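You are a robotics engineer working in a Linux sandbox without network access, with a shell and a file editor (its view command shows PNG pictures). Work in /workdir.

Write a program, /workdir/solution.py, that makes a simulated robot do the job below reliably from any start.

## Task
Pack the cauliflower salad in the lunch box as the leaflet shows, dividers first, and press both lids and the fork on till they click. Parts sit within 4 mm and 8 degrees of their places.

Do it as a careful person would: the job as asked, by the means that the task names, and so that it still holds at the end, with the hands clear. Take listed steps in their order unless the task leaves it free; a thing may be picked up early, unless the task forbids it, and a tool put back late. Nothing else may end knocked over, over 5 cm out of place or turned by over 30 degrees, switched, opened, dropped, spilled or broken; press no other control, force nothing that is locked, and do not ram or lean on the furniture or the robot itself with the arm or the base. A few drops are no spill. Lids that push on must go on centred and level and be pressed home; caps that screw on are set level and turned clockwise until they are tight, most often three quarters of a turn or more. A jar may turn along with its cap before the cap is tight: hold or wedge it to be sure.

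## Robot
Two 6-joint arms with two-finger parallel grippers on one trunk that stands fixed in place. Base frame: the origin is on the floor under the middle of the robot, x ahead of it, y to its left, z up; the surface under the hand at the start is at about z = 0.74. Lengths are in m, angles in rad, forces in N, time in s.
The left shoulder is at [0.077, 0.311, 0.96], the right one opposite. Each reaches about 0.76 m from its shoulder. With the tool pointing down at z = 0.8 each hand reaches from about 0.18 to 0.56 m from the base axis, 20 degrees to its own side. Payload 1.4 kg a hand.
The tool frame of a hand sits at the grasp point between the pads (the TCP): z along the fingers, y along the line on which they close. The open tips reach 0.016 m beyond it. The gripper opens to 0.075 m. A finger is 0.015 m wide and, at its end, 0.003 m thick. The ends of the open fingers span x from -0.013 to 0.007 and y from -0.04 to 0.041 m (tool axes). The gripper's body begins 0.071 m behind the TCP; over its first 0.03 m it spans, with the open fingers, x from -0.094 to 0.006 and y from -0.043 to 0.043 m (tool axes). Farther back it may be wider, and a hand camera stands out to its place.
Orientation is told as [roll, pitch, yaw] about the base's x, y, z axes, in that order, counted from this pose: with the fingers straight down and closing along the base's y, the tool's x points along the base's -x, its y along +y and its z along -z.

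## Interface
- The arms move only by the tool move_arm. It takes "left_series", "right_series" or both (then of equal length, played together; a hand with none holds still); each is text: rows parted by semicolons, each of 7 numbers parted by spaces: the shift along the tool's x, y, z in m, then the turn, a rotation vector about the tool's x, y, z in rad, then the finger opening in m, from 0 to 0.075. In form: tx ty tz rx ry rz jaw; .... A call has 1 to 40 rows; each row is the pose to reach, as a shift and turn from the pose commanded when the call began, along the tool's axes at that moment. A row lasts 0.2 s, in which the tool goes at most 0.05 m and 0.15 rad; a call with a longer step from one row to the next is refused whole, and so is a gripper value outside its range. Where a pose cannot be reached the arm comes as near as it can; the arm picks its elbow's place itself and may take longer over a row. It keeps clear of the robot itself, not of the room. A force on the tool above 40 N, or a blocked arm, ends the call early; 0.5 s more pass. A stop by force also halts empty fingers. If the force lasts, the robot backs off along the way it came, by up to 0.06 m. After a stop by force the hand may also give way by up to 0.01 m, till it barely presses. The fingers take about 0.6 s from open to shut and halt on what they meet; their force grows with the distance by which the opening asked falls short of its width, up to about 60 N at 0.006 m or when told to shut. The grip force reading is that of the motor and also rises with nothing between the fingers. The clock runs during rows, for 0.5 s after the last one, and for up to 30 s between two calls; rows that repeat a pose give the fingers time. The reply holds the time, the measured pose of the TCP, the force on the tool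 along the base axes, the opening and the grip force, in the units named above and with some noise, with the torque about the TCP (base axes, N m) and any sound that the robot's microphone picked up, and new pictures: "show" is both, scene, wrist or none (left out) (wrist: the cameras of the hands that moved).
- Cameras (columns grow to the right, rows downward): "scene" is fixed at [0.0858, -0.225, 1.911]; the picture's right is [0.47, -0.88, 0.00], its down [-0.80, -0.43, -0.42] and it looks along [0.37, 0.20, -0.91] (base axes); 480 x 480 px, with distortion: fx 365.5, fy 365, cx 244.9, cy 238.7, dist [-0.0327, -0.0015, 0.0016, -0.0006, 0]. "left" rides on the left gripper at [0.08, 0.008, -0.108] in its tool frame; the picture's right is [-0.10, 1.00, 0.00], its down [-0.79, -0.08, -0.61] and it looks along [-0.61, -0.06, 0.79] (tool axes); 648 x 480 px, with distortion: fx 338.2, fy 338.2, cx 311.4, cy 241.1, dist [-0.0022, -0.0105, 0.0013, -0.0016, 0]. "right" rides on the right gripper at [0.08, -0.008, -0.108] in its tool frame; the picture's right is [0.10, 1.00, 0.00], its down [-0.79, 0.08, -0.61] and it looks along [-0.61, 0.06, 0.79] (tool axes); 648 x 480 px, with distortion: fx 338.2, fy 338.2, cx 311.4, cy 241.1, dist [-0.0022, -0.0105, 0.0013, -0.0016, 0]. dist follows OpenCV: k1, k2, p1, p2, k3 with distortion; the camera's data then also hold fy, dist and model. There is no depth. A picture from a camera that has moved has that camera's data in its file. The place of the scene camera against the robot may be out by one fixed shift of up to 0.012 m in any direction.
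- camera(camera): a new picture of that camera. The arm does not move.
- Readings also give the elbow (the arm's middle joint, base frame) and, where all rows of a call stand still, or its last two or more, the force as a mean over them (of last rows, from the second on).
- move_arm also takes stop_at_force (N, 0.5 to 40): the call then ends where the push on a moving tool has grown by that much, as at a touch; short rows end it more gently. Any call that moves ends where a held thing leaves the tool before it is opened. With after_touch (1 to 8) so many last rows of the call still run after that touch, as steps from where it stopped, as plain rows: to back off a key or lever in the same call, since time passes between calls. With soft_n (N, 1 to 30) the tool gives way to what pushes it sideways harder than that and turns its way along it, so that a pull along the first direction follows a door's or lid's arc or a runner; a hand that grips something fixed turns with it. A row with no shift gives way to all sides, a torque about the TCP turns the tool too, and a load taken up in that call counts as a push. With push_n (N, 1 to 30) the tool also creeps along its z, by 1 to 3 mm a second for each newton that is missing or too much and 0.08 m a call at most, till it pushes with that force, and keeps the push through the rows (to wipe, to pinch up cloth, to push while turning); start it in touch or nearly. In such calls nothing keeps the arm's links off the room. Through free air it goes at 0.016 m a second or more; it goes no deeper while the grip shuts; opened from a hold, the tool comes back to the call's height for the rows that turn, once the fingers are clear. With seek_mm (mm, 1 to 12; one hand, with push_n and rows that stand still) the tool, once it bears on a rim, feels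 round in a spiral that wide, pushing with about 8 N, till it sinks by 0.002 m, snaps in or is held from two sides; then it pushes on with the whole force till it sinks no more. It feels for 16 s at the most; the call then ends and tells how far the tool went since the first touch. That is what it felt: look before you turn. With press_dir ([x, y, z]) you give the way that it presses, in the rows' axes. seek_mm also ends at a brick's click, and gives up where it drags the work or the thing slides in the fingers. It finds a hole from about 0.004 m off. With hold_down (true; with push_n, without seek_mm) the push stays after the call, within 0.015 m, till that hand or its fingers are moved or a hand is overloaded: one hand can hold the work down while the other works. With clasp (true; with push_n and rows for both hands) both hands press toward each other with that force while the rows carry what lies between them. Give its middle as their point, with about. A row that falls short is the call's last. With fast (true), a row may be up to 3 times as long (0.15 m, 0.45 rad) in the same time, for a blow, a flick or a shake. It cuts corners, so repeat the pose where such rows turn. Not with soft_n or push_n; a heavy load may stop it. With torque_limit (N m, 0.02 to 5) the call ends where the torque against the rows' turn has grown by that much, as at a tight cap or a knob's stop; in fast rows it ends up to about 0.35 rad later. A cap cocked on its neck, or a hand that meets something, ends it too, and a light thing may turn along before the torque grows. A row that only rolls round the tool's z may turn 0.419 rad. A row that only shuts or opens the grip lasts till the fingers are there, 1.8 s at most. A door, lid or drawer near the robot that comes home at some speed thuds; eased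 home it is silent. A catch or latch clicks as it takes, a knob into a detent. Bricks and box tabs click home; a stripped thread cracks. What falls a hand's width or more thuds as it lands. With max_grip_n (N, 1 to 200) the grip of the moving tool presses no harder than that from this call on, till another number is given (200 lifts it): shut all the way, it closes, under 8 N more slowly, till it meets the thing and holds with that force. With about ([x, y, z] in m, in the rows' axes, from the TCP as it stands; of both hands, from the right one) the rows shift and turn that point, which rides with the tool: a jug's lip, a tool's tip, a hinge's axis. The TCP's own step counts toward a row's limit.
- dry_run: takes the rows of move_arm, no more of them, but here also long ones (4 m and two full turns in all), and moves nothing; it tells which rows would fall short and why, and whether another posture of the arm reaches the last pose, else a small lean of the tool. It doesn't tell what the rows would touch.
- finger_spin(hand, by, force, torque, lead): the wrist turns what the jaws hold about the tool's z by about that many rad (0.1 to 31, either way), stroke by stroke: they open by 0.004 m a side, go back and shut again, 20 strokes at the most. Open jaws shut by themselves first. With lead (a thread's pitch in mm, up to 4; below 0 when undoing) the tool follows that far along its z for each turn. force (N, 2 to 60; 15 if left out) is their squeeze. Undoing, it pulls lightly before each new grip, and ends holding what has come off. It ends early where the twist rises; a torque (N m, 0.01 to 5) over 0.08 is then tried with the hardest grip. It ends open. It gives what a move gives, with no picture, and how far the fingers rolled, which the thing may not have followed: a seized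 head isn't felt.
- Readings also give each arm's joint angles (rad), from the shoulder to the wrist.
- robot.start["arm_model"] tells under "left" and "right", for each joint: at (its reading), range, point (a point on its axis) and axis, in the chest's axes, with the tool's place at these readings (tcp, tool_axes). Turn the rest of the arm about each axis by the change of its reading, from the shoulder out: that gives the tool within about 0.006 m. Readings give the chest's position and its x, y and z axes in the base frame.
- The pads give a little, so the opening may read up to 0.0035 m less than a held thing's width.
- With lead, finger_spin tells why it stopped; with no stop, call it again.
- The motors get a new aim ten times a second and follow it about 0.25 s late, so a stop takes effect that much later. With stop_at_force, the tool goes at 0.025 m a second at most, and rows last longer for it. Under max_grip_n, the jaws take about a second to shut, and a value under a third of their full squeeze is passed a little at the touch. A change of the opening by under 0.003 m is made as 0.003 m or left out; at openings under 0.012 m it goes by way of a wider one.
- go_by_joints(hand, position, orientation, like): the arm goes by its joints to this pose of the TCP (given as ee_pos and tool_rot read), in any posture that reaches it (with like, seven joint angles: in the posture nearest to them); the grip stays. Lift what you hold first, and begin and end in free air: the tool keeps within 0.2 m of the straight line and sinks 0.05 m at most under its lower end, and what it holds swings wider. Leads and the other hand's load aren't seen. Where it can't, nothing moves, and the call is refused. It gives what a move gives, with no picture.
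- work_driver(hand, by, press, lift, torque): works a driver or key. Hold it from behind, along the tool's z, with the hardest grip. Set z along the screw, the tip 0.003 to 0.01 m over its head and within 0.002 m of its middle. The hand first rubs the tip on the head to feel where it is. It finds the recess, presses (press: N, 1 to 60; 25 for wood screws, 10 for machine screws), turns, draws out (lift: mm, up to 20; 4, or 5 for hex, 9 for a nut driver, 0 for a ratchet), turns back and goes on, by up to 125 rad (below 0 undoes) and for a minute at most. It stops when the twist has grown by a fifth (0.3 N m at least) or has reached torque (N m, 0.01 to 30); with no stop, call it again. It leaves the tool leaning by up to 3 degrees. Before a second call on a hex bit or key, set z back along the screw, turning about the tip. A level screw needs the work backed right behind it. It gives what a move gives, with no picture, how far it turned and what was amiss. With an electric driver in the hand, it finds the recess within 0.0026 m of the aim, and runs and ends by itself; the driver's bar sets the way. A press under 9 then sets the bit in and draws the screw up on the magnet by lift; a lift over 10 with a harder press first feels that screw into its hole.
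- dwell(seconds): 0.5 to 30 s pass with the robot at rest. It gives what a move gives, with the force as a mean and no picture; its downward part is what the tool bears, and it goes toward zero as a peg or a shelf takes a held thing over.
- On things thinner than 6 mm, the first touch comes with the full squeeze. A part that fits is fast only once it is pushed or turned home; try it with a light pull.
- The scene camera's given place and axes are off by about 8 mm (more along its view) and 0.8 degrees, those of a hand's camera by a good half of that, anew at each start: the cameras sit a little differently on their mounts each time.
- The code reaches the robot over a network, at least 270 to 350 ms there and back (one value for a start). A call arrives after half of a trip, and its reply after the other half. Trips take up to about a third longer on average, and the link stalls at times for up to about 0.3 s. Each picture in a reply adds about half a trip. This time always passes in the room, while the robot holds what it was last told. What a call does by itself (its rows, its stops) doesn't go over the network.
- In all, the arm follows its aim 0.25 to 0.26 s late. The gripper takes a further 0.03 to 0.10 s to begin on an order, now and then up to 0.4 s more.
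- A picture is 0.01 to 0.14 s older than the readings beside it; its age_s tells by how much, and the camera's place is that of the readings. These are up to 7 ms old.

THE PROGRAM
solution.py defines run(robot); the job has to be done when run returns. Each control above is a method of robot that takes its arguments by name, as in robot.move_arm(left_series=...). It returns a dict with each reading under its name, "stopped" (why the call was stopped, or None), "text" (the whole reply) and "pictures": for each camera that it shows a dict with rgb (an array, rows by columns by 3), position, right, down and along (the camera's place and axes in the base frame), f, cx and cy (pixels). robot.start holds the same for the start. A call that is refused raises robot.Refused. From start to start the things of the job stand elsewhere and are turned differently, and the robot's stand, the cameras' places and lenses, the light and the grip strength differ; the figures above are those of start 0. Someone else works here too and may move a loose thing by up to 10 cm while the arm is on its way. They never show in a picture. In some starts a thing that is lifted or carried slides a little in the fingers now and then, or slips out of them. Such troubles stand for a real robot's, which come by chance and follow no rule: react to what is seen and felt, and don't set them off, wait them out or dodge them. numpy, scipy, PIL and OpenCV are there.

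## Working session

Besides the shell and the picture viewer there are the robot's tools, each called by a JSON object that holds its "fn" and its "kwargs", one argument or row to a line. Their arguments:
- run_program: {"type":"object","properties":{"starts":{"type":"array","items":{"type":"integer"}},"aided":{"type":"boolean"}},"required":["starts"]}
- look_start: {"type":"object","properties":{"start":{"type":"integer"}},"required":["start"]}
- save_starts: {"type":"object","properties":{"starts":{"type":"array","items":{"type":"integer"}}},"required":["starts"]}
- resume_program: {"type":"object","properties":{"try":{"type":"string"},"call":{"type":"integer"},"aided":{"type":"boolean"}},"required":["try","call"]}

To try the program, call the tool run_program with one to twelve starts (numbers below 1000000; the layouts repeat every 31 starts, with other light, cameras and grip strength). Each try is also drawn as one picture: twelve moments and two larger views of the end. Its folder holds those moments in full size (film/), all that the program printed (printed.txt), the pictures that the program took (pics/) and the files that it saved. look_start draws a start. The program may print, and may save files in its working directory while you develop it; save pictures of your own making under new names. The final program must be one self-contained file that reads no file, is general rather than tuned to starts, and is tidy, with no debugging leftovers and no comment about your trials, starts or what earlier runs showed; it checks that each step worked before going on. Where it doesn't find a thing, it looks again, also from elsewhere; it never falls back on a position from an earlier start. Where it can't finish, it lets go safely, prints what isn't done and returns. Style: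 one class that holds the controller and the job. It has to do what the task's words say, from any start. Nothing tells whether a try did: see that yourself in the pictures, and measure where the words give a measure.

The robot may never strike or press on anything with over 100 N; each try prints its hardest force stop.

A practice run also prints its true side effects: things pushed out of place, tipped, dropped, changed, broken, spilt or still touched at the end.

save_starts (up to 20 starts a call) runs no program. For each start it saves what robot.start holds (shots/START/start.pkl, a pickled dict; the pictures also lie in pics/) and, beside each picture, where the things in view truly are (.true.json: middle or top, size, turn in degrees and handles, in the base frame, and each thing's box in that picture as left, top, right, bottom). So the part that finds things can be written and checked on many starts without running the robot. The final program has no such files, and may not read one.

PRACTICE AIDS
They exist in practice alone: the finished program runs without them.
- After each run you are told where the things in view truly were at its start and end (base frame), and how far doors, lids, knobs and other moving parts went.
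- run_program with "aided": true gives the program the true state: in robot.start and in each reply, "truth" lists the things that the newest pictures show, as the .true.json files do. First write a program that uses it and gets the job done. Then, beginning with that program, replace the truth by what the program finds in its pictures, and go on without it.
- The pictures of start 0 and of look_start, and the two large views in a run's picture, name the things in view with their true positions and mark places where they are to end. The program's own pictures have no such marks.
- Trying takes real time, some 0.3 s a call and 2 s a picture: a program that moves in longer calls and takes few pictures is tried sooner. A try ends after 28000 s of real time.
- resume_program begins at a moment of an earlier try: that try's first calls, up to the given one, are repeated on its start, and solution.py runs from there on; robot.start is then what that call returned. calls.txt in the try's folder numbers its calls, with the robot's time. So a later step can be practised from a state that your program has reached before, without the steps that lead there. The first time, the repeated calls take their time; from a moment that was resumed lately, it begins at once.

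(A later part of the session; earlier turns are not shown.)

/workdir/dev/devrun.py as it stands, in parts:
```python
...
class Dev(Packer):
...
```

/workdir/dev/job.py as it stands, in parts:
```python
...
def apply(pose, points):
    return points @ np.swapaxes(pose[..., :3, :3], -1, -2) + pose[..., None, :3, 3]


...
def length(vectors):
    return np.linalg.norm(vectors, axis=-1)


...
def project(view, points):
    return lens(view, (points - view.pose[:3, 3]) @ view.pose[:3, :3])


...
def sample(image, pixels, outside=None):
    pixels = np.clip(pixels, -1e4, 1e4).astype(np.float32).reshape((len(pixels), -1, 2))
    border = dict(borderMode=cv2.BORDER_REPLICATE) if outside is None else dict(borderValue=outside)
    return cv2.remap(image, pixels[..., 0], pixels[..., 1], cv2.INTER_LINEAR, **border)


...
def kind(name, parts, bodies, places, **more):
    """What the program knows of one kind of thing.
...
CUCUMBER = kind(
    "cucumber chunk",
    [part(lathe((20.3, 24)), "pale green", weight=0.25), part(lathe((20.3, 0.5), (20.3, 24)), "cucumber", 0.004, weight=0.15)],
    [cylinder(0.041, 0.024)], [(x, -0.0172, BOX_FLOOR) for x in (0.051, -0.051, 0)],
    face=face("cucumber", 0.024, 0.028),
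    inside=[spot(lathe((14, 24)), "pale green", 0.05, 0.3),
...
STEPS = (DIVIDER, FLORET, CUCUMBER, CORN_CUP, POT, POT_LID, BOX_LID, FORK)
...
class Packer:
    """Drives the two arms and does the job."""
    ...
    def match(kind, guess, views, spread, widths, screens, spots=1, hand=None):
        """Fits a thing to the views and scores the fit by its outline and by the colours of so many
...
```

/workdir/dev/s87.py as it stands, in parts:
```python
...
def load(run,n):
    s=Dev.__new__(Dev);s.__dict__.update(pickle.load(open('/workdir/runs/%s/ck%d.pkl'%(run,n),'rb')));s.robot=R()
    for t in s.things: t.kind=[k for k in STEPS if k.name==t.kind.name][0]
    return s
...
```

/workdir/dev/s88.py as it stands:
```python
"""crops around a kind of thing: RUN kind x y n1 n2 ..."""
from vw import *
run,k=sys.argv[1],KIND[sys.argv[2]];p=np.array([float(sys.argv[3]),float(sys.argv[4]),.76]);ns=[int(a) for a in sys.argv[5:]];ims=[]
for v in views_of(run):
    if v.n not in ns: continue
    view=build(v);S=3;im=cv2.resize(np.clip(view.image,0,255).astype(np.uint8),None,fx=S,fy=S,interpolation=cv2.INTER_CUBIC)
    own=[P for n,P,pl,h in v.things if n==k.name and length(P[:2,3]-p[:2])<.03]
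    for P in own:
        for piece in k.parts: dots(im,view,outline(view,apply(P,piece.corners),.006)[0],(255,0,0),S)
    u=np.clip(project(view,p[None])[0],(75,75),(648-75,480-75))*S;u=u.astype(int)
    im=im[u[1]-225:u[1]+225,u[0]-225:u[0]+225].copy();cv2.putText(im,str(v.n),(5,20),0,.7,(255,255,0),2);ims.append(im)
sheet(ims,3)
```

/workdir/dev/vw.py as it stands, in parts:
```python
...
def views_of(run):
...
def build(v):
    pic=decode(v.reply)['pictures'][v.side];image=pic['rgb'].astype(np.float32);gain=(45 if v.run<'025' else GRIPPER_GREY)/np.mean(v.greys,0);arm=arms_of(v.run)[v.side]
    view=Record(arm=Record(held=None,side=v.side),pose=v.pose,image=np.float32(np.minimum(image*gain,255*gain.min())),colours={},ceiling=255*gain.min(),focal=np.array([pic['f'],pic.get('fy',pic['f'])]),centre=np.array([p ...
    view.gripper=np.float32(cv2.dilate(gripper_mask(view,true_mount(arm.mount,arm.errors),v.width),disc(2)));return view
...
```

```bash
cd /workdir/runs && grep -n "" 033_start40/printed.txt | tail -60 | cut -c1-260; ls 033_start40 | head; ls 033_start40 | wc -l
```

```text
122:506   confirm cucumber 3 sc0.83 seen0.82 d [0.5, -0.7, -0.9] est[-1.3, -1.0, -0.2] t0 TRUE[-1.2, -0.8, -0.0] t0
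123:506 SLIDE side_strokes est[-2.9, -0.8, 0.1] t0 TRUE[-3.3, -1.0, -0.0] t0
124:506   NO SLIDE
125:506 NO PLAN cucumber chunk [ 0.388 -0.092  0.744] 0.3
126:506 SLIDE top_strokes est[-2.9, -0.8, 0.1] t0 TRUE[-3.3, -1.0, -0.0] t0
127:506   NO SLIDE
128:506 PICK cucumber chunk [ 0.441 -0.094] left cost1.9 [0.3  0.04]
129:509   confirm cucumber 1 sc0.81 seen0.69 d [-0.1, 0.3, 0.4] est[-1.0, 0.1, 0.3] t0 TRUE[-1.4, 0.1, -0.0] t0
130:519   down [-0.0, -0.0, 0.9] [0.4, -0.4, -0.4] att [-92.0, 22.0, 1.0] F [-6.0, 7.0, 1.0]
131:523   grip sc0.94 seen0.71 w 40.0 d [0.9, -0.1, 0.3] [0.0, -0.5, -0.0] e[-0.8, 0.3, 0.6] t0/1
132:530   down [0.0, 0.0, 0.1] [-0.1, 0.0, 0.2] att [-135.0, 21.0, 0.0] F [-1.0, 1.0, 3.0]
133:533   confirm cucumber 1 sc0.00 seen1.00 d [-1.2, 0.1, 0.5] e[0.2, -1.0, 0.0] t0/0
134:533 STUDY cucumber chunk [0.298 0.04 ]
135:539   studied [0.94] e[-0.6, -1.4, -0.5] t0/0
136:539 PICK cucumber chunk [0.297 0.04 ] left cost0.7 direct
137:542   confirm cucumber 1 sc0.00 seen1.00 d [0.3, 1.5, 0.5] e[-0.6, -1.4, -0.5] t0/0
138:542   PICK FAILED w 65.1
139:542 STUDY cucumber chunk [0.297 0.04 ]
140:548   studied [0.95] e[-0.5, -1.4, -0.6] t0/0
141:548 PICK cucumber chunk [0.298 0.04 ] left cost0.7 direct
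142:551   confirm cucumber 1 sc0.00 seen1.00 d [-0.1, 1.5, 0.4] e[-0.5, -1.4, -0.6] t0/0
143:551   PICK FAILED w 65.1
144:551 STUDY cucumber chunk [0.298 0.04 ]
145:557   studied [0.96] e[-0.4, -1.4, -0.6] t0/0
146:557 PICK cucumber chunk [0.298 0.04 ] left cost0.7 direct
147:560   confirm cucumber 1 sc0.00 seen1.00 d [-0.1, 1.6, 0.4] e[-0.4, -1.4, -0.6] t0/0
148:560   PICK FAILED w 65.1
149:560 STUDY cucumber chunk [0.298 0.04 ]
150:566   studied [0.94] e[-0.5, -1.3, -0.5] t0/0
151:566 PICK cucumber chunk [0.297 0.04 ] left cost0.7 direct
152:569   confirm cucumber 1 sc0.00 seen1.00 d [0.2, 1.2, 0.4] e[-0.5, -1.3, -0.5] t0/0
153:569   PICK FAILED w 65.1
154:569 STUDY cucumber chunk [0.297 0.04 ]
155:575   studied [0.94] e[-0.7, -1.2, -0.8] t0/0
156:575 PICK cucumber chunk [0.297 0.04 ] left cost0.7 direct
157:578   confirm cucumber 1 sc0.00 seen1.00 d [0.1, 1.3, 0.5] e[-0.7, -1.2, -0.8] t0/0
158:578   PICK FAILED w 65.1
159:578 STUDY cucumber chunk [0.297 0.04 ]
160:584   studied [0.95] e[-0.5, -1.4, -0.5] t0/0
161:584 PICK cucumber chunk [0.297 0.04 ] left cost0.7 direct
162:587   confirm cucumber 1 sc0.00 seen1.00 d [0.0, 1.2, 0.6] e[-0.5, -1.4, -0.5] t0/0
163:587   PICK FAILED w 65.1
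164:587 STUDY cucumber chunk [0.297 0.04 ]
165:593   studied [0.97] e[-0.4, -1.3, -0.5] t0/0
166:593 PICK cucumber chunk [0.298 0.04 ] left cost0.7 direct
167:596   confirm cucumber 1 sc0.00 seen1.00 d [0.2, 1.3, 0.4] e[-0.4, -1.3, -0.5] t0/0
168:596   PICK FAILED w 65.1
169:596 STUDY cucumber chunk [0.298 0.04 ]
170:602   studied [0.93] e[-0.5, -1.3, -0.8] t0/0
171:602 PICK cucumber chunk [0.298 0.04 ] left cost0.7 direct
172:605   confirm cucumber 1 sc0.00 seen1.00 d [0.1, 1.3, 0.5] e[-0.5, -1.3, -0.8] t0/0
173:605   PICK FAILED w 65.1
174:605 STUDY cucumber chunk [0.298 0.04 ]
175:611   studied [0.97] e[-0.5, -1.3, -0.3] t0/0
176:611 PICK cucumber chunk [0.297 0.04 ] left cost0.7 direct
177:614   confirm cucumber 1 sc0.00 seen1.00 d [0.1, 1.5, 0.3] e[-0.5, -1.3, -0.3] t0/0
178:614   PICK FAILED w 65.1
179:Stopped: a cucumber chunk is not in its place
180:Not done: cucumber chunk, corn cup, dressing pot, dressing pot lid, lunch box lid, fork
181:616 END 873 47
calls.txt
ck114.pkl
ck140.pkl
ck147.pkl
ck190.pkl
ck225.pkl
ck263.pkl
ck293.pkl
ck322.pkl
ck355.pkl
33
```

```bash
cd /workdir/dev && cat > s90.py <<'E'
from vw import *
run='033_start40'
from s87b import load_ck
s=load_ck(run,539)
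for v in views_of(run):
    if v.n in (533,542,551):
        view=build(v);P=[P for n,P,pl,h in v.things if n=='cucumber chunk' and length(P[:2,3]-(.298,.04))<.02][0]
        f=Packer.match(CUCUMBER,P,[view],[.006,.006,.0015,.003,.003,.001],(20,12,6,4),[],2)
        px=project(view,apply(f.pose,CUCUMBER.inside[0].points))
        print(v.n,f.share,f.seen,f.fills,sample(view.image,px).reshape(-1,3).mean(0),view.ceiling)
E
cat > s87b.py <<'E'
from devrun import *
class R: 
    n=0;truth=None
def load_ck(run,n):
    s=Dev.__new__(Dev);s.__dict__.update(pickle.load(open('/workdir/runs/%s/ck%d.pkl'%(run,n),'rb')));s.robot=R()
    for t in s.things: t.kind=[k for k in STEPS if k.name==t.kind.name][0]
    return s
E
OMP_NUM_THREADS=1 python s90.py; OMP_NUM_THREADS=1 python s88.py 033_start40 "cucumber chunk" 0.298 0.04 533 542 535 537 539 509
```

```text
533 0.7906318947120949 1.0 [0.0, 1.0] [183.8465 189.8414 180.5606] 192.65488
542 0.723052978515625 1.0 [0.0, 1.0] [192.215  192.6548 191.2957] 192.65488
551 0.6845101250542535 1.0 [0.0, 1.0] [192.4428 192.6548 192.1461] 192.65488
```

View /workdir/dev/a.png

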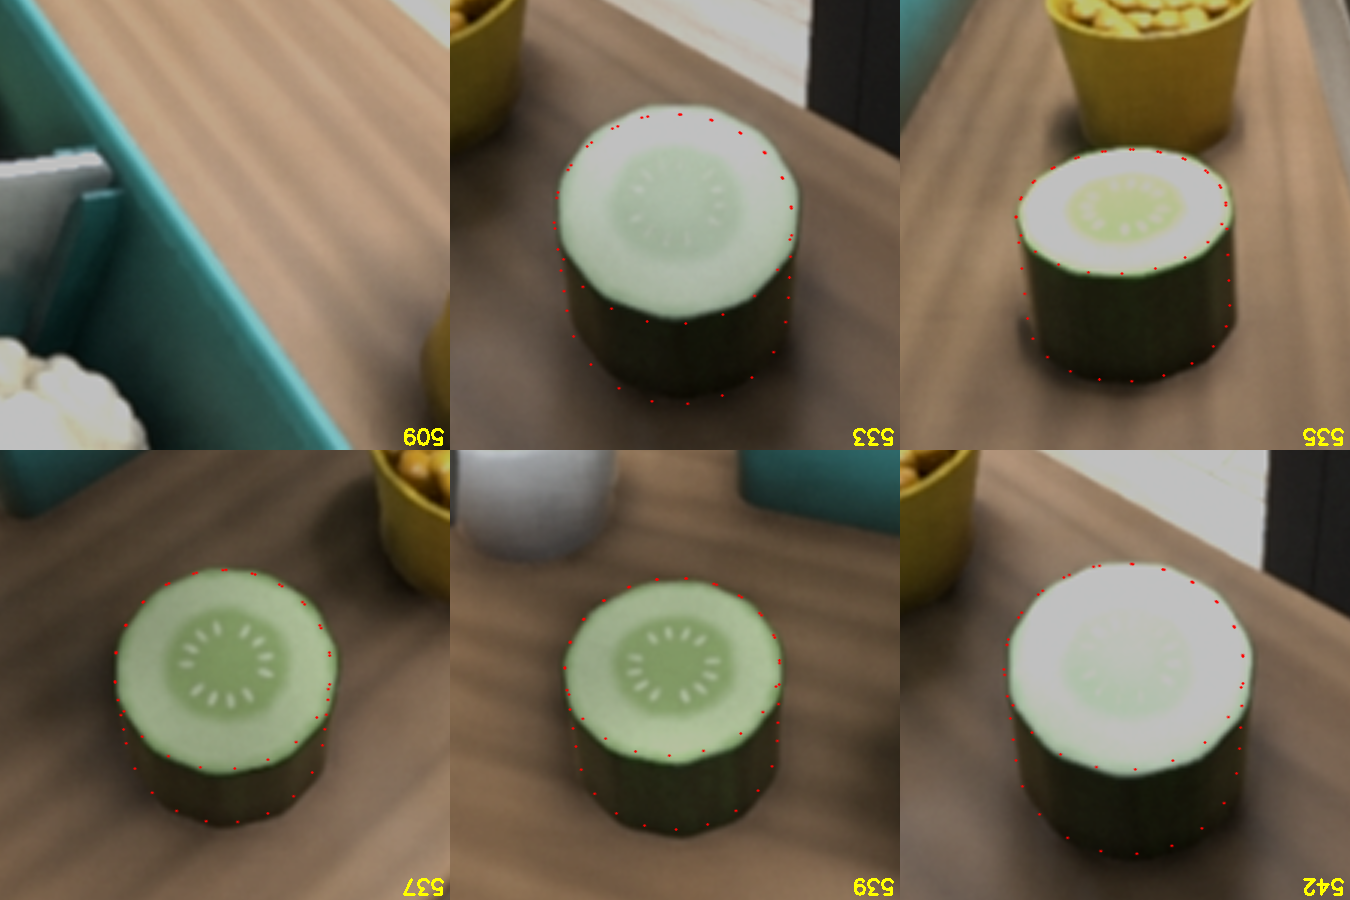

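```bash
cd /workdir/runs && grep -n "" 033_start42/printed.txt | sed -n '/DONE cucumber/,$p' | cut -c1-200 | head -70; for r in 033_start39 033_start41 031_start38 025_start3[3-6] 024_start32; do echo == $r; sed -n '/PICK dressing pot \[/,/DONE dressing pot lid/p' $r/printed.txt | cut -c1-170 | grep -v "grip sc"; done
```

```text
128:472 DONE cucumber chunk
129:472 PICK corn cup [0.277 0.227] left cost0.4 direct
130:474   confirm corn cup 1 sc0.94 seen1.00 d [-0.8, 0.8, -0.8] e[-1.3, 0.6, 0.2] t0/0
131:480   down [0.7, -0.1, 0.7] [-0.1, 0.1, 0.2] att [0.0, -0.0, 0.0] F [-0.0, -0.0, 3.0]
132:484   grip sc0.92 seen0.81 w 52.2 d [-0.5, -0.0, 1.0] [-0.0, 1.5, 0.0] e[-0.2, 1.2, -0.0] t1/1
133:491   down [-0.8, -0.6, -0.1] [0.5, -1.0, -0.4] att [-94.0, 1.0, -0.0] F [-0.0, 0.0, 4.0]
134:491   let go est[-0.3, -0.4, -0.2] t1 F [-0.0, 0.0, 4.0]
135:494   confirm corn cup 1 sc0.72 seen0.85 d [0.0, -0.3, 0.7] est[0.0, -0.3, 0.7] t0 TRUE[-0.5, 0.2, -0.3] t0
136:494 DONE corn cup
137:494 PICK dressing pot [0.25 0.16] left cost0.0 direct
138:496   confirm dressing 1 sc0.92 seen1.00 d [0.7, 2.0, -0.3] e[-0.3, 2.5, 1.0] t0/0
139:505   down [0.2, 0.0, 0.7] [-0.3, 0.2, 0.1] att [-90.0, 15.0, -0.0] F [-0.0, -1.0, 3.0]
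140:509   grip sc0.59 seen0.56 w 44.2 d [0.5, 0.1, 0.3] [0.0, -0.1, -0.0] e[0.9, 2.4, 0.2] t0/1
141:516   down [-0.7, 1.3, -0.1] [1.0, -0.3, 0.3] att [-94.0, 15.0, -0.0] F [-1.0, 2.0, 4.0]
142:516   let go est[-0.7, 1.6, -0.1] t1 F [-1.0, 2.0, 4.0]
143:519   confirm dressing 1 sc0.70 seen1.00 d [-0.6, -0.3, 0.2] est[-0.6, -0.4, 0.2] t0 TRUE[-1.2, -0.6, -0.3] t0
144:519 DONE dressing pot
145:519 PICK dressing pot lid [0.285 0.418] left cost1.6 direct
146:522   confirm dressing 1 sc0.99 seen1.00 d [-1.1, 1.4, 1.6] e[-0.3, 3.0, -0.7] t0/0
147:531   down [0.4, 0.2, 1.5] [-0.0, 0.2, 0.1] att [135.0, 0.0, 0.0] F [0.0, -0.0, 3.0]
148:535   grip sc0.95 seen0.75 w 51.0 d [0.9, -0.2, -1.0] [0.0, -0.5, 0.0] e[0.6, 0.2, -0.5] t0/1
149:535   confirm dressing 1 sc0.65 seen0.69 d [-0.5, -0.9, -0.1] est[-1.0, -1.3, 0.1] t0 TRUE[-0.9, -0.5, -0.3] t0
150:540   confirm dressing 1 sc0.65 seen0.33 d [-2.0, -4.7, -0.2] est[-2.7, -6.1, -0.1] t0 TRUE[-1.1, -0.6, -0.3] t0
151:545   confirm dressing 1 sc0.08 seen0.12 d [-0.0, -0.7, -0.0] est[-2.7, -6.1, -0.1] t0 TRUE[-1.0, -0.5, -0.3] t0
152:547   down [0.9, -0.6, 5.1] [-0.8, 0.3, -0.4] att [71.0, -0.0, 0.0] F [2.0, -2.0, 5.0]
153:551   let go est[-1.3, -7.5, 3.6] t1 F [-4.0, 4.0, 4.0]
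154:553 PRESS dressing pot lid
155:558   confirm dressing 1 sc0.47 seen1.00 d [-2.3, 0.9, -0.1] est[-5.0, -5.4, -0.1] t0 TRUE[-1.6, -6.6, 5.0] t19
156:565   down [0.0, 1.0, 8.6] [1.0, 0.5, 0.1] att [131.0, 6.0, 0.0] F [-4.0, -3.0, 7.0]
157:577   pressed 31 False
158:577 STUDY dressing pot lid [ 0.412 -0.061]
159:583   studied [0.28, 0.82] est[-2.1, -6.8, 5.7] t7 TRUE[-2.5, -6.6, 4.0] t19
160:583 PICK dressing pot lid [ 0.417 -0.062] right cost0.2 direct
161:585   confirm dressing 1 sc0.75 seen0.84 d [-0.3, 0.8, -0.7] est[-2.5, -6.0, 5.0] t7 TRUE[-2.0, -6.4, 4.0] t19
162:592   down [0.5, -0.1, 0.7] [0.8, 0.9, -0.3] att [75.0, 15.0, -1.0] F [0.0, 0.0, 3.0]
163:596   grip sc0.57 seen0.75 w 51.2 d [2.4, -0.2, -1.1] [0.0, -1.6, -0.0] e[-0.1, -0.6, 3.1] t1/12
164:596   confirm dressing 1 sc0.75 seen0.69 d [3.0, -1.7, 0.0] est[0.4, -7.6, -0.0] t0 TRUE[0.2, -0.4, -0.3] t0
165:602   confirm dressing 1 sc0.17 seen0.19 d [0.3, -0.3, -0.0] est[0.4, -7.6, -0.0] t0 TRUE[0.4, -0.3, -0.3] t0
166:604   down [-0.7, -1.1, 5.7] [-0.1, 0.8, -0.5] att [86.0, 6.0, 0.0] F [-3.0, -3.0, 6.0]
167:608   let go est[0.0, -8.5, 4.6] t0 F [1.0, 1.0, 7.0]
168:610 PRESS dressing pot lid
169:613   confirm dressing 1 sc0.48 seen0.78 d [-4.6, 1.9, 0.1] est[-4.2, -6.0, 0.0] t0 TRUE[-1.8, -7.7, 5.0] t19
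170:619   down [-0.5, 0.7, 6.4] [1.1, 0.8, 0.1] att [131.0, 6.0, 0.0] F [3.0, 3.0, 9.0]
171:632   pressed 34 False
172:632 STUDY dressing pot lid [ 0.415 -0.062]
173:638   studied [0.26, 0.85] est[-1.3, -4.3, 6.7] t4 TRUE[-1.7, -4.6, 4.0] t16
174:638 PICK dressing pot lid [ 0.418 -0.06 ] right cost0.2 direct
175:640   confirm dressing 1 sc0.70 seen0.88 d [-1.2, 0.3, -2.0] est[-2.6, -3.9, 4.7] t3 TRUE[-1.9, -4.7, 4.0] t16
176:646   down [-1.3, -1.1, -0.1] [0.0, 1.5, -0.0] att [106.0, 4.0, -0.0] F [-1.0, -1.0, 2.0]
177:649   PICK FAILED w 62.7
178:649 STUDY dressing pot lid [ 0.417 -0.059]
179:655   studied [0.35, 0.79] est[-11.8, -7.7, 4.5] t8 TRUE[-11.5, -7.2, 3.0] t26
180:655 PICK dressing pot lid [ 0.408 -0.063] right cost0.4 direct
181:657   confirm dressing 1 sc0.66 seen0.84 d [0.2, 0.7, -0.9] est[-11.7, -7.0, 3.5] t9 TRUE[-11.0, -7.1, 3.0] t26
182:665   down [-0.9, -0.8, -2.3] [-0.3, 0.6, 0.6] att [101.0, 2.0, -9.0] F [-1.0, -1.0, 2.0]
183:668   PICK FAILED w 60.0
184:668 STUDY dressing pot lid [ 0.408 -0.063]
185:674   studied [0.58, 0.27] est[-11.7, -3.4, -27.6] t0 TRUE[-21.7, -6.0, -9.0] t65
186:674 NO PLAN dressing pot lid [ 0.408 -0.059  0.745] 0.0
187:674 NO PLAN dressing pot lid [ 0.408 -0.059  0.745] 0.0
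188:674 NO PLAN dressing pot lid [ 0.408 -0.059  0.745] 0.0
189:674 NO PLAN dressing pot lid [ 0.408 -0.059  0.745] 0.0
190:674 NO PLAN dressing pot lid [ 0.408 -0.059  0.745] 0.0
191:674 NO PLAN dressing pot lid [ 0.408 -0.059  0.745] 0.0
192:Stopped: a dressing pot lid is not in its place
193:Not done: dressing pot lid, lunch box lid, fork
194:675 END 942 48
== 033_start39
462 PICK dressing pot [0.383 0.25 ] left cost1.5 [0.35 0.12]
465   confirm dressing 1 sc1.00 seen1.00 d [-3.4, -0.2, 0.7] e[-1.9, 0.2, -0.1] t0/0
472   down [0.5, -0.1, -0.0] [-0.5, -0.5, 0.6] att [0.0, -15.0, 0.0] F [4.0, 0.0, -2.0]
480   down [0.5, 0.0, 0.8] [-0.2, 0.1, 0.5] att [-0.0, -14.0, -0.0] F [1.0, 0.0, 2.0]
483   confirm dressing 1 sc1.00 seen1.00 d [1.6, 0.2, -0.0] e[-2.0, 0.2, 0.2] t0/0
483 PICK dressing pot [0.35 0.12] right cost0.0 direct
486   confirm dressing 1 sc0.97 seen1.00 d [0.6, -0.1, 0.2] e[-1.5, 0.1, 0.5] t0/0
496   down [0.8, 1.2, 0.9] [0.6, -0.3, -0.3] att [-0.0, 15.0, 0.0] F [-4.0, -8.0, 0.0]
521   down [1.1, -0.2, 0.0] [-0.4, -0.3, -0.1] att [102.0, 15.0, 0.0] F [-9.0, -3.0, 1.0]
521   let go est[1.1, -0.6, -0.0] t0 F [-9.0, -3.0, 1.0]
524   confirm dressing 1 sc0.78 seen1.00 d [0.8, -1.3, -0.5] est[0.5, -1.5, -0.5] t0 TRUE[0.9, -1.1, -0.3] t0
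524 DONE dressing pot
524 PICK dressing pot lid [0.381 0.384] left cost2.3 [0.35 0.14]
527   confirm dressing 1 sc1.00 seen1.00 d [0.2, 0.4, 0.3] e[0.4, 1.4, 0.4] t0/0
537   down [-1.4, -0.6, -3.0] [-0.0, -0.0, -0.1] att [45.0, 0.0, 0.0] F [-2.0, -0.0, 2.0]
545   down [-0.4, 0.1, -0.0] [-0.1, 0.5, 0.1] att [0.0, -1.0, 0.0] F [1.0, -0.0, 3.0]
548   confirm dressing 1 sc1.00 seen1.00 d [-0.7, 0.5, -0.1] e[-0.4, -0.5, -0.1] t0/0
548 PICK dressing pot lid [0.348 0.141] right cost0.5 direct
552   confirm dressing 1 sc0.99 seen1.00 d [-0.0, 0.4, 0.5] e[-0.4, -0.1, 0.3] t0/0
559   down [-1.7, -3.0, -2.9] [-0.1, 0.1, 0.1] att [165.0, -7.0, 0.0] F [1.0, 2.0, 2.0]
565   confirm dressing 1 sc0.61 seen0.59 d [-0.7, 1.7, -0.1] est[0.2, 0.3, -0.6] t0 TRUE[1.0, -1.1, -0.3] t0
569   confirm dressing 1 sc0.11 seen0.15 d [-0.1, 0.4, -0.0] est[0.2, 0.3, -0.6] t0 TRUE[0.9, -1.1, -0.3] t0
570   down [-0.8, 0.2, 1.2] [0.6, 0.1, -0.4] att [-78.0, -7.0, -0.0] F [-0.0, -0.0, 4.0]
570   let go est[-0.5, 0.9, 1.2] t0 F [-0.0, -0.0, 4.0]
572 PRESS dressing pot lid
575   confirm dressing 1 sc0.91 seen1.00 d [-0.5, 0.2, 0.4] est[-0.3, 0.6, 0.5] t0 TRUE[-0.8, 0.3, 1.0] t0
579   down [-0.2, -0.3, 1.5] [0.1, 0.3, -0.7] att [27.0, 14.0, -0.0] F [1.0, 1.0, 5.0]
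   ! 583 move_arm ['heard: snap']
585   pressed 13 True
585 DONE dressing pot lid
== 033_start41
966 PICK dressing pot [0.322 0.272] left cost1.5 [0.39 0.  ]
969   confirm dressing 1 sc1.00 seen1.00 d [-1.1, 0.4, 0.6] e[-1.7, 1.0, 1.0] t0/0
977   down [2.2, -0.1, 0.2] [0.6, 0.4, -0.0] att [0.0, -15.0, 0.0] F [0.0, 1.0, 3.0]
989   down [1.0, -1.6, 1.1] [-0.7, -0.1, 0.1] att [-150.0, -16.0, 0.0] F [0.0, -0.0, 2.0]
992   confirm dressing 1 sc0.98 seen1.00 d [1.2, -2.6, 0.7] e[0.4, 0.4, 0.9] t0/0
992 PICK dressing pot [ 0.39  -0.003] right cost0.0 direct
996   confirm dressing 1 sc0.99 seen1.00 d [-1.2, -1.0, 0.1] e[-0.9, -0.6, 1.0] t0/0
1006   down [-1.9, -2.0, -2.4] [0.3, 1.0, 0.1] att [-45.0, 15.0, 0.0] F [1.0, 1.0, 2.0]
1016   down [-1.0, -0.1, 0.2] [0.1, 0.6, 0.4] att [80.0, 14.0, -0.0] F [-2.0, 0.0, 3.0]
1016   let go est[-1.2, -0.3, 0.2] t0 F [-2.0, 0.0, 3.0]
1019   confirm dressing 1 sc0.80 seen1.00 d [-0.6, -0.8, -0.3] est[-0.5, -0.9, -0.3] t0 TRUE[0.3, -0.7, -0.3] t0
1019 DONE dressing pot
1019 PICK dressing pot lid [0.378 0.398] left cost2.1 [0.39 0.  ]
1022   confirm dressing 1 sc1.00 seen1.00 d [0.4, 0.5, 0.4] e[1.1, 1.5, -0.1] t0/0
1028   down [0.7, -0.2, -0.4] [0.2, 0.5, -0.6] att [45.0, 0.0, 0.0] F [0.0, 0.0, 3.0]
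1040   down [0.4, -0.8, 0.5] [-0.4, 0.1, -0.1] att [-150.0, -1.0, 0.0] F [-1.0, 2.0, 2.0]
1043   confirm dressing 1 sc0.51 seen1.00 d [-0.1, -1.6, -0.8] e[-0.9, 0.4, -0.8] t0/0
1043 PICK dressing pot lid [ 0.389 -0.002] right cost0.5 direct
1048   confirm dressing 1 sc0.90 seen1.00 d [-0.3, -1.4, 0.2] e[-1.2, -1.0, -0.6] t0/0
1057   down [2.5, 3.1, 2.1] [0.8, 0.4, 0.2] att [150.0, -0.0, -0.0] F [-4.0, -5.0, 1.0]
1061   confirm dressing 1 sc0.84 seen0.61 d [-0.2, -0.8, -0.2] est[-0.5, -1.7, -0.4] t0 TRUE[-0.2, -0.9, -0.3] t0
1066   confirm dressing 1 sc0.35 seen0.21 d [1.0, -2.2, -0.1] est[0.8, -3.7, -0.5] t0 TRUE[-0.6, -1.0, -0.3] t0
1069   confirm dressing 1 sc0.09 seen0.13 d [-0.3, -0.5, -0.0] est[0.8, -3.7, -0.5] t0 TRUE[-0.6, -1.0, -0.3] t0
1071   down [1.9, -1.4, 3.8] [-0.1, 0.0, -0.1] att [111.0, 0.0, -0.0] F [-0.0, 1.0, 4.0]
1075   let go est[2.8, -4.6, 3.5] t0 F [-1.0, 1.0, 6.0]
1077 PRESS dressing pot lid
1080   confirm dressing 1 sc0.79 seen1.00 d [1.1, 4.3, -0.0] est[1.2, 0.7, 0.0] t0 TRUE[1.7, -0.6, 1.0] t0
1085   down [0.6, -0.4, 1.7] [2.0, 0.7, -0.4] att [66.0, 14.0, 0.0] F [-2.0, -0.0, 3.0]
   ! 1091 move_arm ['heard: snap']
1093   pressed 19 True
1093 DONE dressing pot lid
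== 031_start38
== 025_start33
713 PICK dressing pot [0.366 0.133] right cost2.7 direct
715   confirm dressing 1 sc0.94 seen1.00 d [-0.2, -0.7, 0.1] e[0.7, 0.8, 0.8] t0/0
723   down [-1.2, -0.6, -1.4] [-0.0, -0.6, 0.2] att [105.0, 30.0, 0.0] F [0.0, -1.0, 2.0]
743   down [-0.9, -0.7, 1.3] [-0.2, 0.6, -0.0] att [1.0, 29.0, -0.0] F [-6.0, -3.0, 2.0]
743   let go est[-1.1, -0.7, 1.3] t0 F [-6.0, -3.0, 2.0]
746   confirm dressing 1 sc0.93 seen1.00 d [0.1, 0.3, 0.5] est[0.1, 0.3, 0.5] t0 TRUE[1.7, 0.7, -0.3] t0
746 DONE dressing pot
746 PICK dressing pot lid [0.388 0.522] left cost6.1 direct
749   confirm dressing 1 sc1.00 seen1.00 d [0.7, 0.6, 1.8] e[3.0, 2.7, 1.8] t0/0
755   down [0.5, -0.0, 0.1] [0.0, 0.4, -0.2] att [75.0, 45.0, -0.0] F [0.0, 0.0, 3.0]
760   confirm dressing 1 sc0.92 seen0.89 d [1.3, -0.2, -0.2] est[1.4, 0.2, 0.3] t0 TRUE[1.8, 0.8, -0.3] t0
766   confirm dressing 1 sc0.01 seen0.11 d [1.7, 0.1, -0.1] est[1.4, 0.2, 0.3] t0 TRUE[1.5, 0.6, -0.3] t0
768   confirm dressing 1 sc0.00 seen0.08 d [0.0, 0.0, 0.0] est[1.4, 0.2, 0.3] t0 TRUE[1.1, 0.4, -0.3] t0
770   down [-0.2, -0.1, 1.4] [-0.7, 0.1, -0.3] att [-74.0, 44.0, 0.0] F [9.0, -5.0, -1.0]
770   let go est[1.1, 0.0, 1.5] t0 F [9.0, -5.0, -1.0]
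772 PRESS dressing pot lid
776   confirm dressing 1 sc0.90 seen1.00 d [-1.6, 1.2, 0.8] est[-0.3, 1.5, 0.8] t0 TRUE[-0.5, 1.7, 1.0] t0
783   down [0.8, 0.4, 1.6] [-0.7, -0.0, 0.4] att [16.0, 32.0, 0.0] F [-0.0, -1.0, 3.0]
   ! 787 move_arm ['heard: snap']
789   pressed 13 True
789 DONE dressing pot lid
== 025_start34
531 PICK dressing pot [0.319 0.207] right cost0.5 direct
533   confirm dressing 1 sc0.88 seen1.00 d [1.6, 2.0, 1.7] e[2.2, 2.0, 1.3] t0/0
541   down [-0.3, -1.0, -0.8] [0.1, -0.6, -0.6] att [45.0, 30.0, 0.0] F [4.0, 8.0, -1.0]
553   down [1.2, -0.3, 1.5] [0.3, 0.1, -0.5] att [69.0, 30.0, 0.0] F [-0.0, -0.0, 2.0]
553   let go est[1.2, -0.0, 1.5] t0 F [-0.0, -0.0, 2.0]
556   confirm dressing 1 sc0.85 seen0.94 d [0.0, -1.3, -0.4] est[0.2, -1.3, -0.4] t0 TRUE[-0.1, -0.4, -0.3] t0
556 DONE dressing pot
556 PICK dressing pot lid [0.32  0.282] left cost2.4 [0.3  0.06]
559   confirm dressing 1 sc0.99 seen1.00 d [-0.7, -0.2, 0.1] e[0.7, -0.1, -1.3] t0/0
567   down [-0.7, -0.0, -0.4] [-0.0, 0.1, -0.6] att [30.0, 0.0, -0.0] F [-0.0, 0.0, 3.0]
575   down [-1.6, 1.1, 0.1] [0.7, 0.6, 0.1] att [-0.0, -0.0, 0.0] F [0.0, 0.0, 3.0]
578   confirm dressing 1 sc1.00 seen1.00 d [-1.7, 1.1, 0.1] e[-0.4, 0.1, 0.1] t0/0
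578 PICK dressing pot lid [0.297 0.061] right cost0.2 direct
582   confirm dressing 1 sc1.00 seen1.00 d [0.0, 1.4, 0.7] e[-0.3, 1.5, 0.7] t0/0
592   down [-0.5, -1.0, -0.9] [-0.5, 0.6, -0.1] att [135.0, 0.0, 0.0] F [-1.0, -3.0, 2.0]
596   confirm dressing 1 sc0.64 seen0.60 d [-0.0, -1.0, -0.1] est[0.3, -2.3, -0.5] t0 TRUE[-0.2, -0.5, -0.3] t0
603   confirm dressing 1 sc0.21 seen0.18 d [-1.0, -2.2, -0.0] est[0.3, -2.3, -0.5] t0 TRUE[-0.4, -0.5, -0.3] t0
607   confirm dressing 1 sc0.33 seen0.21 d [-0.7, -1.8, -0.1] est[-0.2, -4.2, -0.6] t0 TRUE[-0.1, -0.4, -0.3] t0
612   confirm dressing 1 sc0.15 seen0.15 d [-0.3, -0.3, -0.0] est[-0.2, -4.2, -0.6] t0 TRUE[-0.3, -0.5, -0.3] t0
614   down [0.4, 0.2, 3.8] [-0.3, 0.1, -0.5] att [84.0, -0.0, 0.0] F [2.0, 1.0, 5.0]
618   let go est[0.4, -4.2, 3.4] t0 F [2.0, 2.0, 6.0]
620 PRESS dressing pot lid
623   confirm dressing 1 sc0.88 seen0.83 d [1.9, 4.5, -0.6] est[1.3, 0.5, -0.6] t0 TRUE[0.8, -0.4, 1.0] t0
629   down [-0.5, -0.2, 1.8] [1.7, 1.1, -0.6] att [69.0, 6.0, 0.0] F [-2.0, -0.0, 5.0]
   ! 635 move_arm ['heard: snap']
637   pressed 19 True
637 DONE dressing pot lid
== 025_start35
455 PICK dressing pot [0.322 0.266] left cost1.5 [0.3  0.14]
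458   confirm dressing 1 sc0.95 seen1.00 d [-2.7, 1.1, 0.0] e[-1.4, -0.2, -0.4] t0/0
464   down [-0.2, -0.2, -0.4] [-0.1, -0.5, -0.5] att [0.0, -15.0, 0.0] F [-1.0, 0.0, 2.0]
472   down [0.5, -0.6, 0.7] [-0.1, -0.0, 0.2] att [0.0, -14.0, 0.0] F [0.0, 1.0, 2.0]
475   confirm dressing 1 sc0.92 seen1.00 d [1.0, -2.2, -0.1] e[-2.3, -1.2, 0.2] t0/0
475 PICK dressing pot [0.3   0.138] right cost0.0 direct
479   confirm dressing 1 sc0.97 seen1.00 d [1.8, 0.7, 0.5] e[-0.5, -0.5, 0.7] t0/0
489   down [0.3, 2.5, 2.1] [0.2, -0.7, -0.1] att [165.0, 0.0, -0.0] F [-3.0, -8.0, 1.0]
503   down [-0.5, -1.1, 0.0] [-0.4, 0.2, -0.3] att [94.0, -1.0, 0.0] F [-0.0, 0.0, 3.0]
503   let go est[-0.7, -1.2, 0.0] t0 F [-0.0, 0.0, 3.0]
506   confirm dressing 1 sc0.84 seen1.00 d [-0.6, -0.5, -0.2] est[-0.6, -0.5, -0.2] t0 TRUE[-0.5, 0.6, -0.3] t0
506 DONE dressing pot
506 PICK dressing pot lid [0.289 0.38 ] left cost2.2 [0.3  0.14]
509   confirm dressing 1 sc0.99 seen1.00 d [0.7, -0.9, -0.2] e[0.4, 0.1, -1.0] t0/0
515   down [1.5, 0.3, 0.6] [-0.1, 0.2, -0.1] att [30.0, 0.0, -0.0] F [-1.0, 1.0, 3.0]
526   down [0.6, -0.6, -0.4] [0.2, 0.3, -0.7] att [-0.0, -1.0, 0.0] F [0.0, 0.0, 3.0]
529   confirm dressing 1 sc1.00 seen1.00 d [0.0, -0.7, -1.0] e[-0.3, -0.7, -1.0] t0/0
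529 PICK dressing pot lid [0.299 0.139] right cost0.5 direct
532   confirm dressing 1 sc1.00 seen1.00 d [0.4, 0.2, 0.5] e[0.2, -0.5, -0.5] t0/0
540   down [0.1, 0.4, -0.9] [-0.0, -0.5, -0.1] att [-30.0, 0.0, 0.0] F [-2.0, -3.0, 2.0]
545   confirm dressing 1 sc0.85 seen0.64 d [0.1, -0.8, -0.3] est[-0.5, -1.3, -0.4] t0 TRUE[-0.4, 0.6, -0.3] t0
551   confirm dressing 1 sc0.26 seen0.18 d [-0.5, -1.8, -0.0] est[-1.2, -3.0, -0.5] t0 TRUE[-0.6, 0.6, -0.3] t0
555   confirm dressing 1 sc0.18 seen0.15 d [-0.2, -0.3, -0.0] est[-1.2, -3.0, -0.5] t0 TRUE[-0.5, 0.6, -0.3] t0
556   down [0.6, 1.5, -0.2] [-0.5, 0.3, 0.4] att [94.0, 0.0, -0.0] F [-3.0, -1.0, 4.0]
556   let go est[-0.6, -1.6, -0.2] t0 F [-3.0, -1.0, 4.0]
558 PRESS dressing pot lid
561   confirm dressing 1 sc0.80 seen1.00 d [1.1, 3.1, -1.1] est[0.1, 0.1, -1.1] t0 TRUE[-0.6, -1.4, 1.0] t0
568   down [-0.7, -0.2, 2.6] [0.5, 0.7, 0.1] att [79.0, 6.0, 0.0] F [-1.0, 1.0, 5.0]
   ! 573 move_arm ['heard: snap']
575   pressed 16 True
575 DONE dressing pot lid
== 025_start36
540 PICK dressing pot [0.32  0.221] right cost0.5 direct
542   confirm dressing 1 sc0.91 seen1.00 d [-0.5, 0.5, 1.3] e[1.5, 0.7, 0.3] t0/0
552   down [0.2, 0.1, 1.4] [0.3, -0.2, -0.3] att [45.0, 30.0, 0.0] F [-0.0, -0.0, 3.0]
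570   down [-0.1, 0.4, 0.8] [0.3, 0.1, 0.0] att [-74.0, 30.0, -0.0] F [-0.0, -0.0, 2.0]
570   let go est[-0.1, 0.5, 0.8] t0 F [-0.0, -0.0, 2.0]
573   confirm dressing 1 sc0.81 seen0.97 d [1.3, -0.2, -0.3] est[1.3, -0.3, -0.3] t0 TRUE[1.5, 0.1, -0.3] t0
573 DONE dressing pot
573 PICK dressing pot lid [0.326 0.322] left cost2.6 [0.3 0. ]
576   confirm dressing 1 sc1.00 seen1.00 d [-0.6, 0.9, 0.5] e[2.2, 1.8, -0.7] t0/0
583   down [0.7, -0.1, -0.1] [0.4, 0.5, -0.2] att [45.0, 0.0, -0.0] F [0.0, 0.0, 3.0]
594   down [0.8, -1.3, 0.9] [0.5, -0.4, 0.3] att [-0.0, -1.0, -0.0] F [0.0, 0.0, 3.0]
597   confirm dressing 1 sc0.98 seen1.00 d [1.0, -0.8, -0.5] e[-0.7, 0.2, -0.5] t0/0
597 PICK dressing pot lid [ 0.301 -0.001] right cost0.6 direct
600   confirm dressing 1 sc1.00 seen1.00 d [-0.3, 0.5, 0.3] e[-1.0, 0.6, -0.2] t0/0
609   down [-0.5, -0.1, 1.2] [-0.6, 0.6, 0.0] att [60.0, 0.0, 0.0] F [-0.0, -1.0, 2.0]
613   confirm dressing 1 sc0.58 seen0.65 d [0.6, -2.5, 0.1] est[1.9, -2.7, -0.2] t0 TRUE[2.0, 0.4, -0.3] t0
620   confirm dressing 1 sc0.00 seen0.07 d [0.0, 0.0, 0.0] est[1.9, -2.7, -0.2] t0 TRUE[1.9, 0.3, -0.3] t0
625   confirm dressing 1 sc0.17 seen0.17 d [0.4, -1.6, -0.0] est[1.9, -2.7, -0.2] t0 TRUE[2.0, 0.4, -0.3] t0
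626   down [0.8, 0.5, 1.9] [-0.4, 0.2, -0.3] att [121.0, -1.0, 0.0] F [-3.0, -1.0, 3.0]
626   let go est[2.7, -2.4, 1.9] t0 F [-3.0, -1.0, 3.0]
628 PRESS dressing pot lid
631   confirm dressing 1 sc0.74 seen1.00 d [-1.7, 3.6, -0.8] est[0.3, 1.0, -0.8] t0 TRUE[1.1, -0.5, 1.0] t0
636   down [0.2, -0.4, 2.6] [1.4, 0.9, -0.3] att [91.0, 6.0, 0.0] F [4.0, 2.0, 6.0]
   ! 641 move_arm ['heard: snap']
643   pressed 16 True
643 DONE dressing pot lid
== 024_start32
831 PICK dressing pot [0.343 0.3  ] left cost3.2 direct
834   confirm dressing 1 sc0.98 seen1.00 d [-0.4, 1.0, -0.1] e[-1.3, 0.5, 1.0] t0/0
842   down [2.3, 0.2, 0.6] [0.6, -0.2, -0.7] att [-45.0, 37.0, 0.0] F [-1.0, 0.0, 3.0]
851   box sh0.71 seen0.01 d [-0.4, 0.5, 0.4] 0.0 z 0.4 e [-1.5, -0.0]
852   down [-0.2, 1.0, 0.7] [-0.0, -0.1, 0.3] att [-60.0, 37.0, -0.0] F [1.0, 0.0, 2.0]
852   let go est[-0.1, 1.0, 0.7] t0 F [1.0, 0.0, 2.0]
855   confirm dressing 1 sc0.95 seen0.92 d [-0.1, -0.9, 0.3] est[-0.1, -0.9, 0.3] t0 TRUE[-0.5, -1.9, -0.3] t0
855 DONE dressing pot
855 PICK dressing pot lid [0.358 0.426] left cost3.1 direct
857   confirm dressing 1 sc1.00 seen1.00 d [-1.4, 1.1, -0.1] e[-1.4, 1.5, -0.1] t0/0
863   down [-0.6, -0.1, 0.7] [-0.0, 0.6, 0.0] att [60.0, 45.0, 0.0] F [0.0, -0.0, 3.0]
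868   box sh0.00 seen0.01 d [0.0, 0.0, -1.0] 0.0 z 0.0 e [-0.5, -0.2]
872   confirm dressing 1 sc0.97 seen0.87 d [0.3, -0.5, -0.2] est[0.2, -1.2, 0.1] t0 TRUE[-0.0, -1.6, -0.3] t0
878   box sh0.66 seen0.07 d [-1.0, -0.3, -1.2] 0.2 z -0.7 e [-1.7, 0.5]
879   down [0.3, -0.2, 6.1] [-1.2, -0.2, -0.4] att [-75.0, 44.0, -0.0] F [-3.0, 1.0, 4.0]
883   let go est[2.7, -3.7, 3.4] t2 F [2.0, -0.0, 5.0]
   ! 884 move_arm ["left hand out of reach, approached as far as the arm can: row 1 (row 1: the arm can't take that pose from this posture; short by 0.0 m and 0.052 rad)"
887 PRESS dressing pot lid
891   confirm dressing 1 sc0.89 seen0.77 d [1.8, 1.6, 0.5] est[2.1, 0.4, 0.5] t0 TRUE[0.9, -1.1, 1.0] t0
898   down [0.8, 0.8, 2.6] [-1.5, -0.7, 0.5] att [15.0, 29.0, 0.0] F [-2.0, -1.0, 2.0]
   ! 901 move_arm ['heard: snap']
903   pressed 10 True
903 DONE dressing pot lid
```

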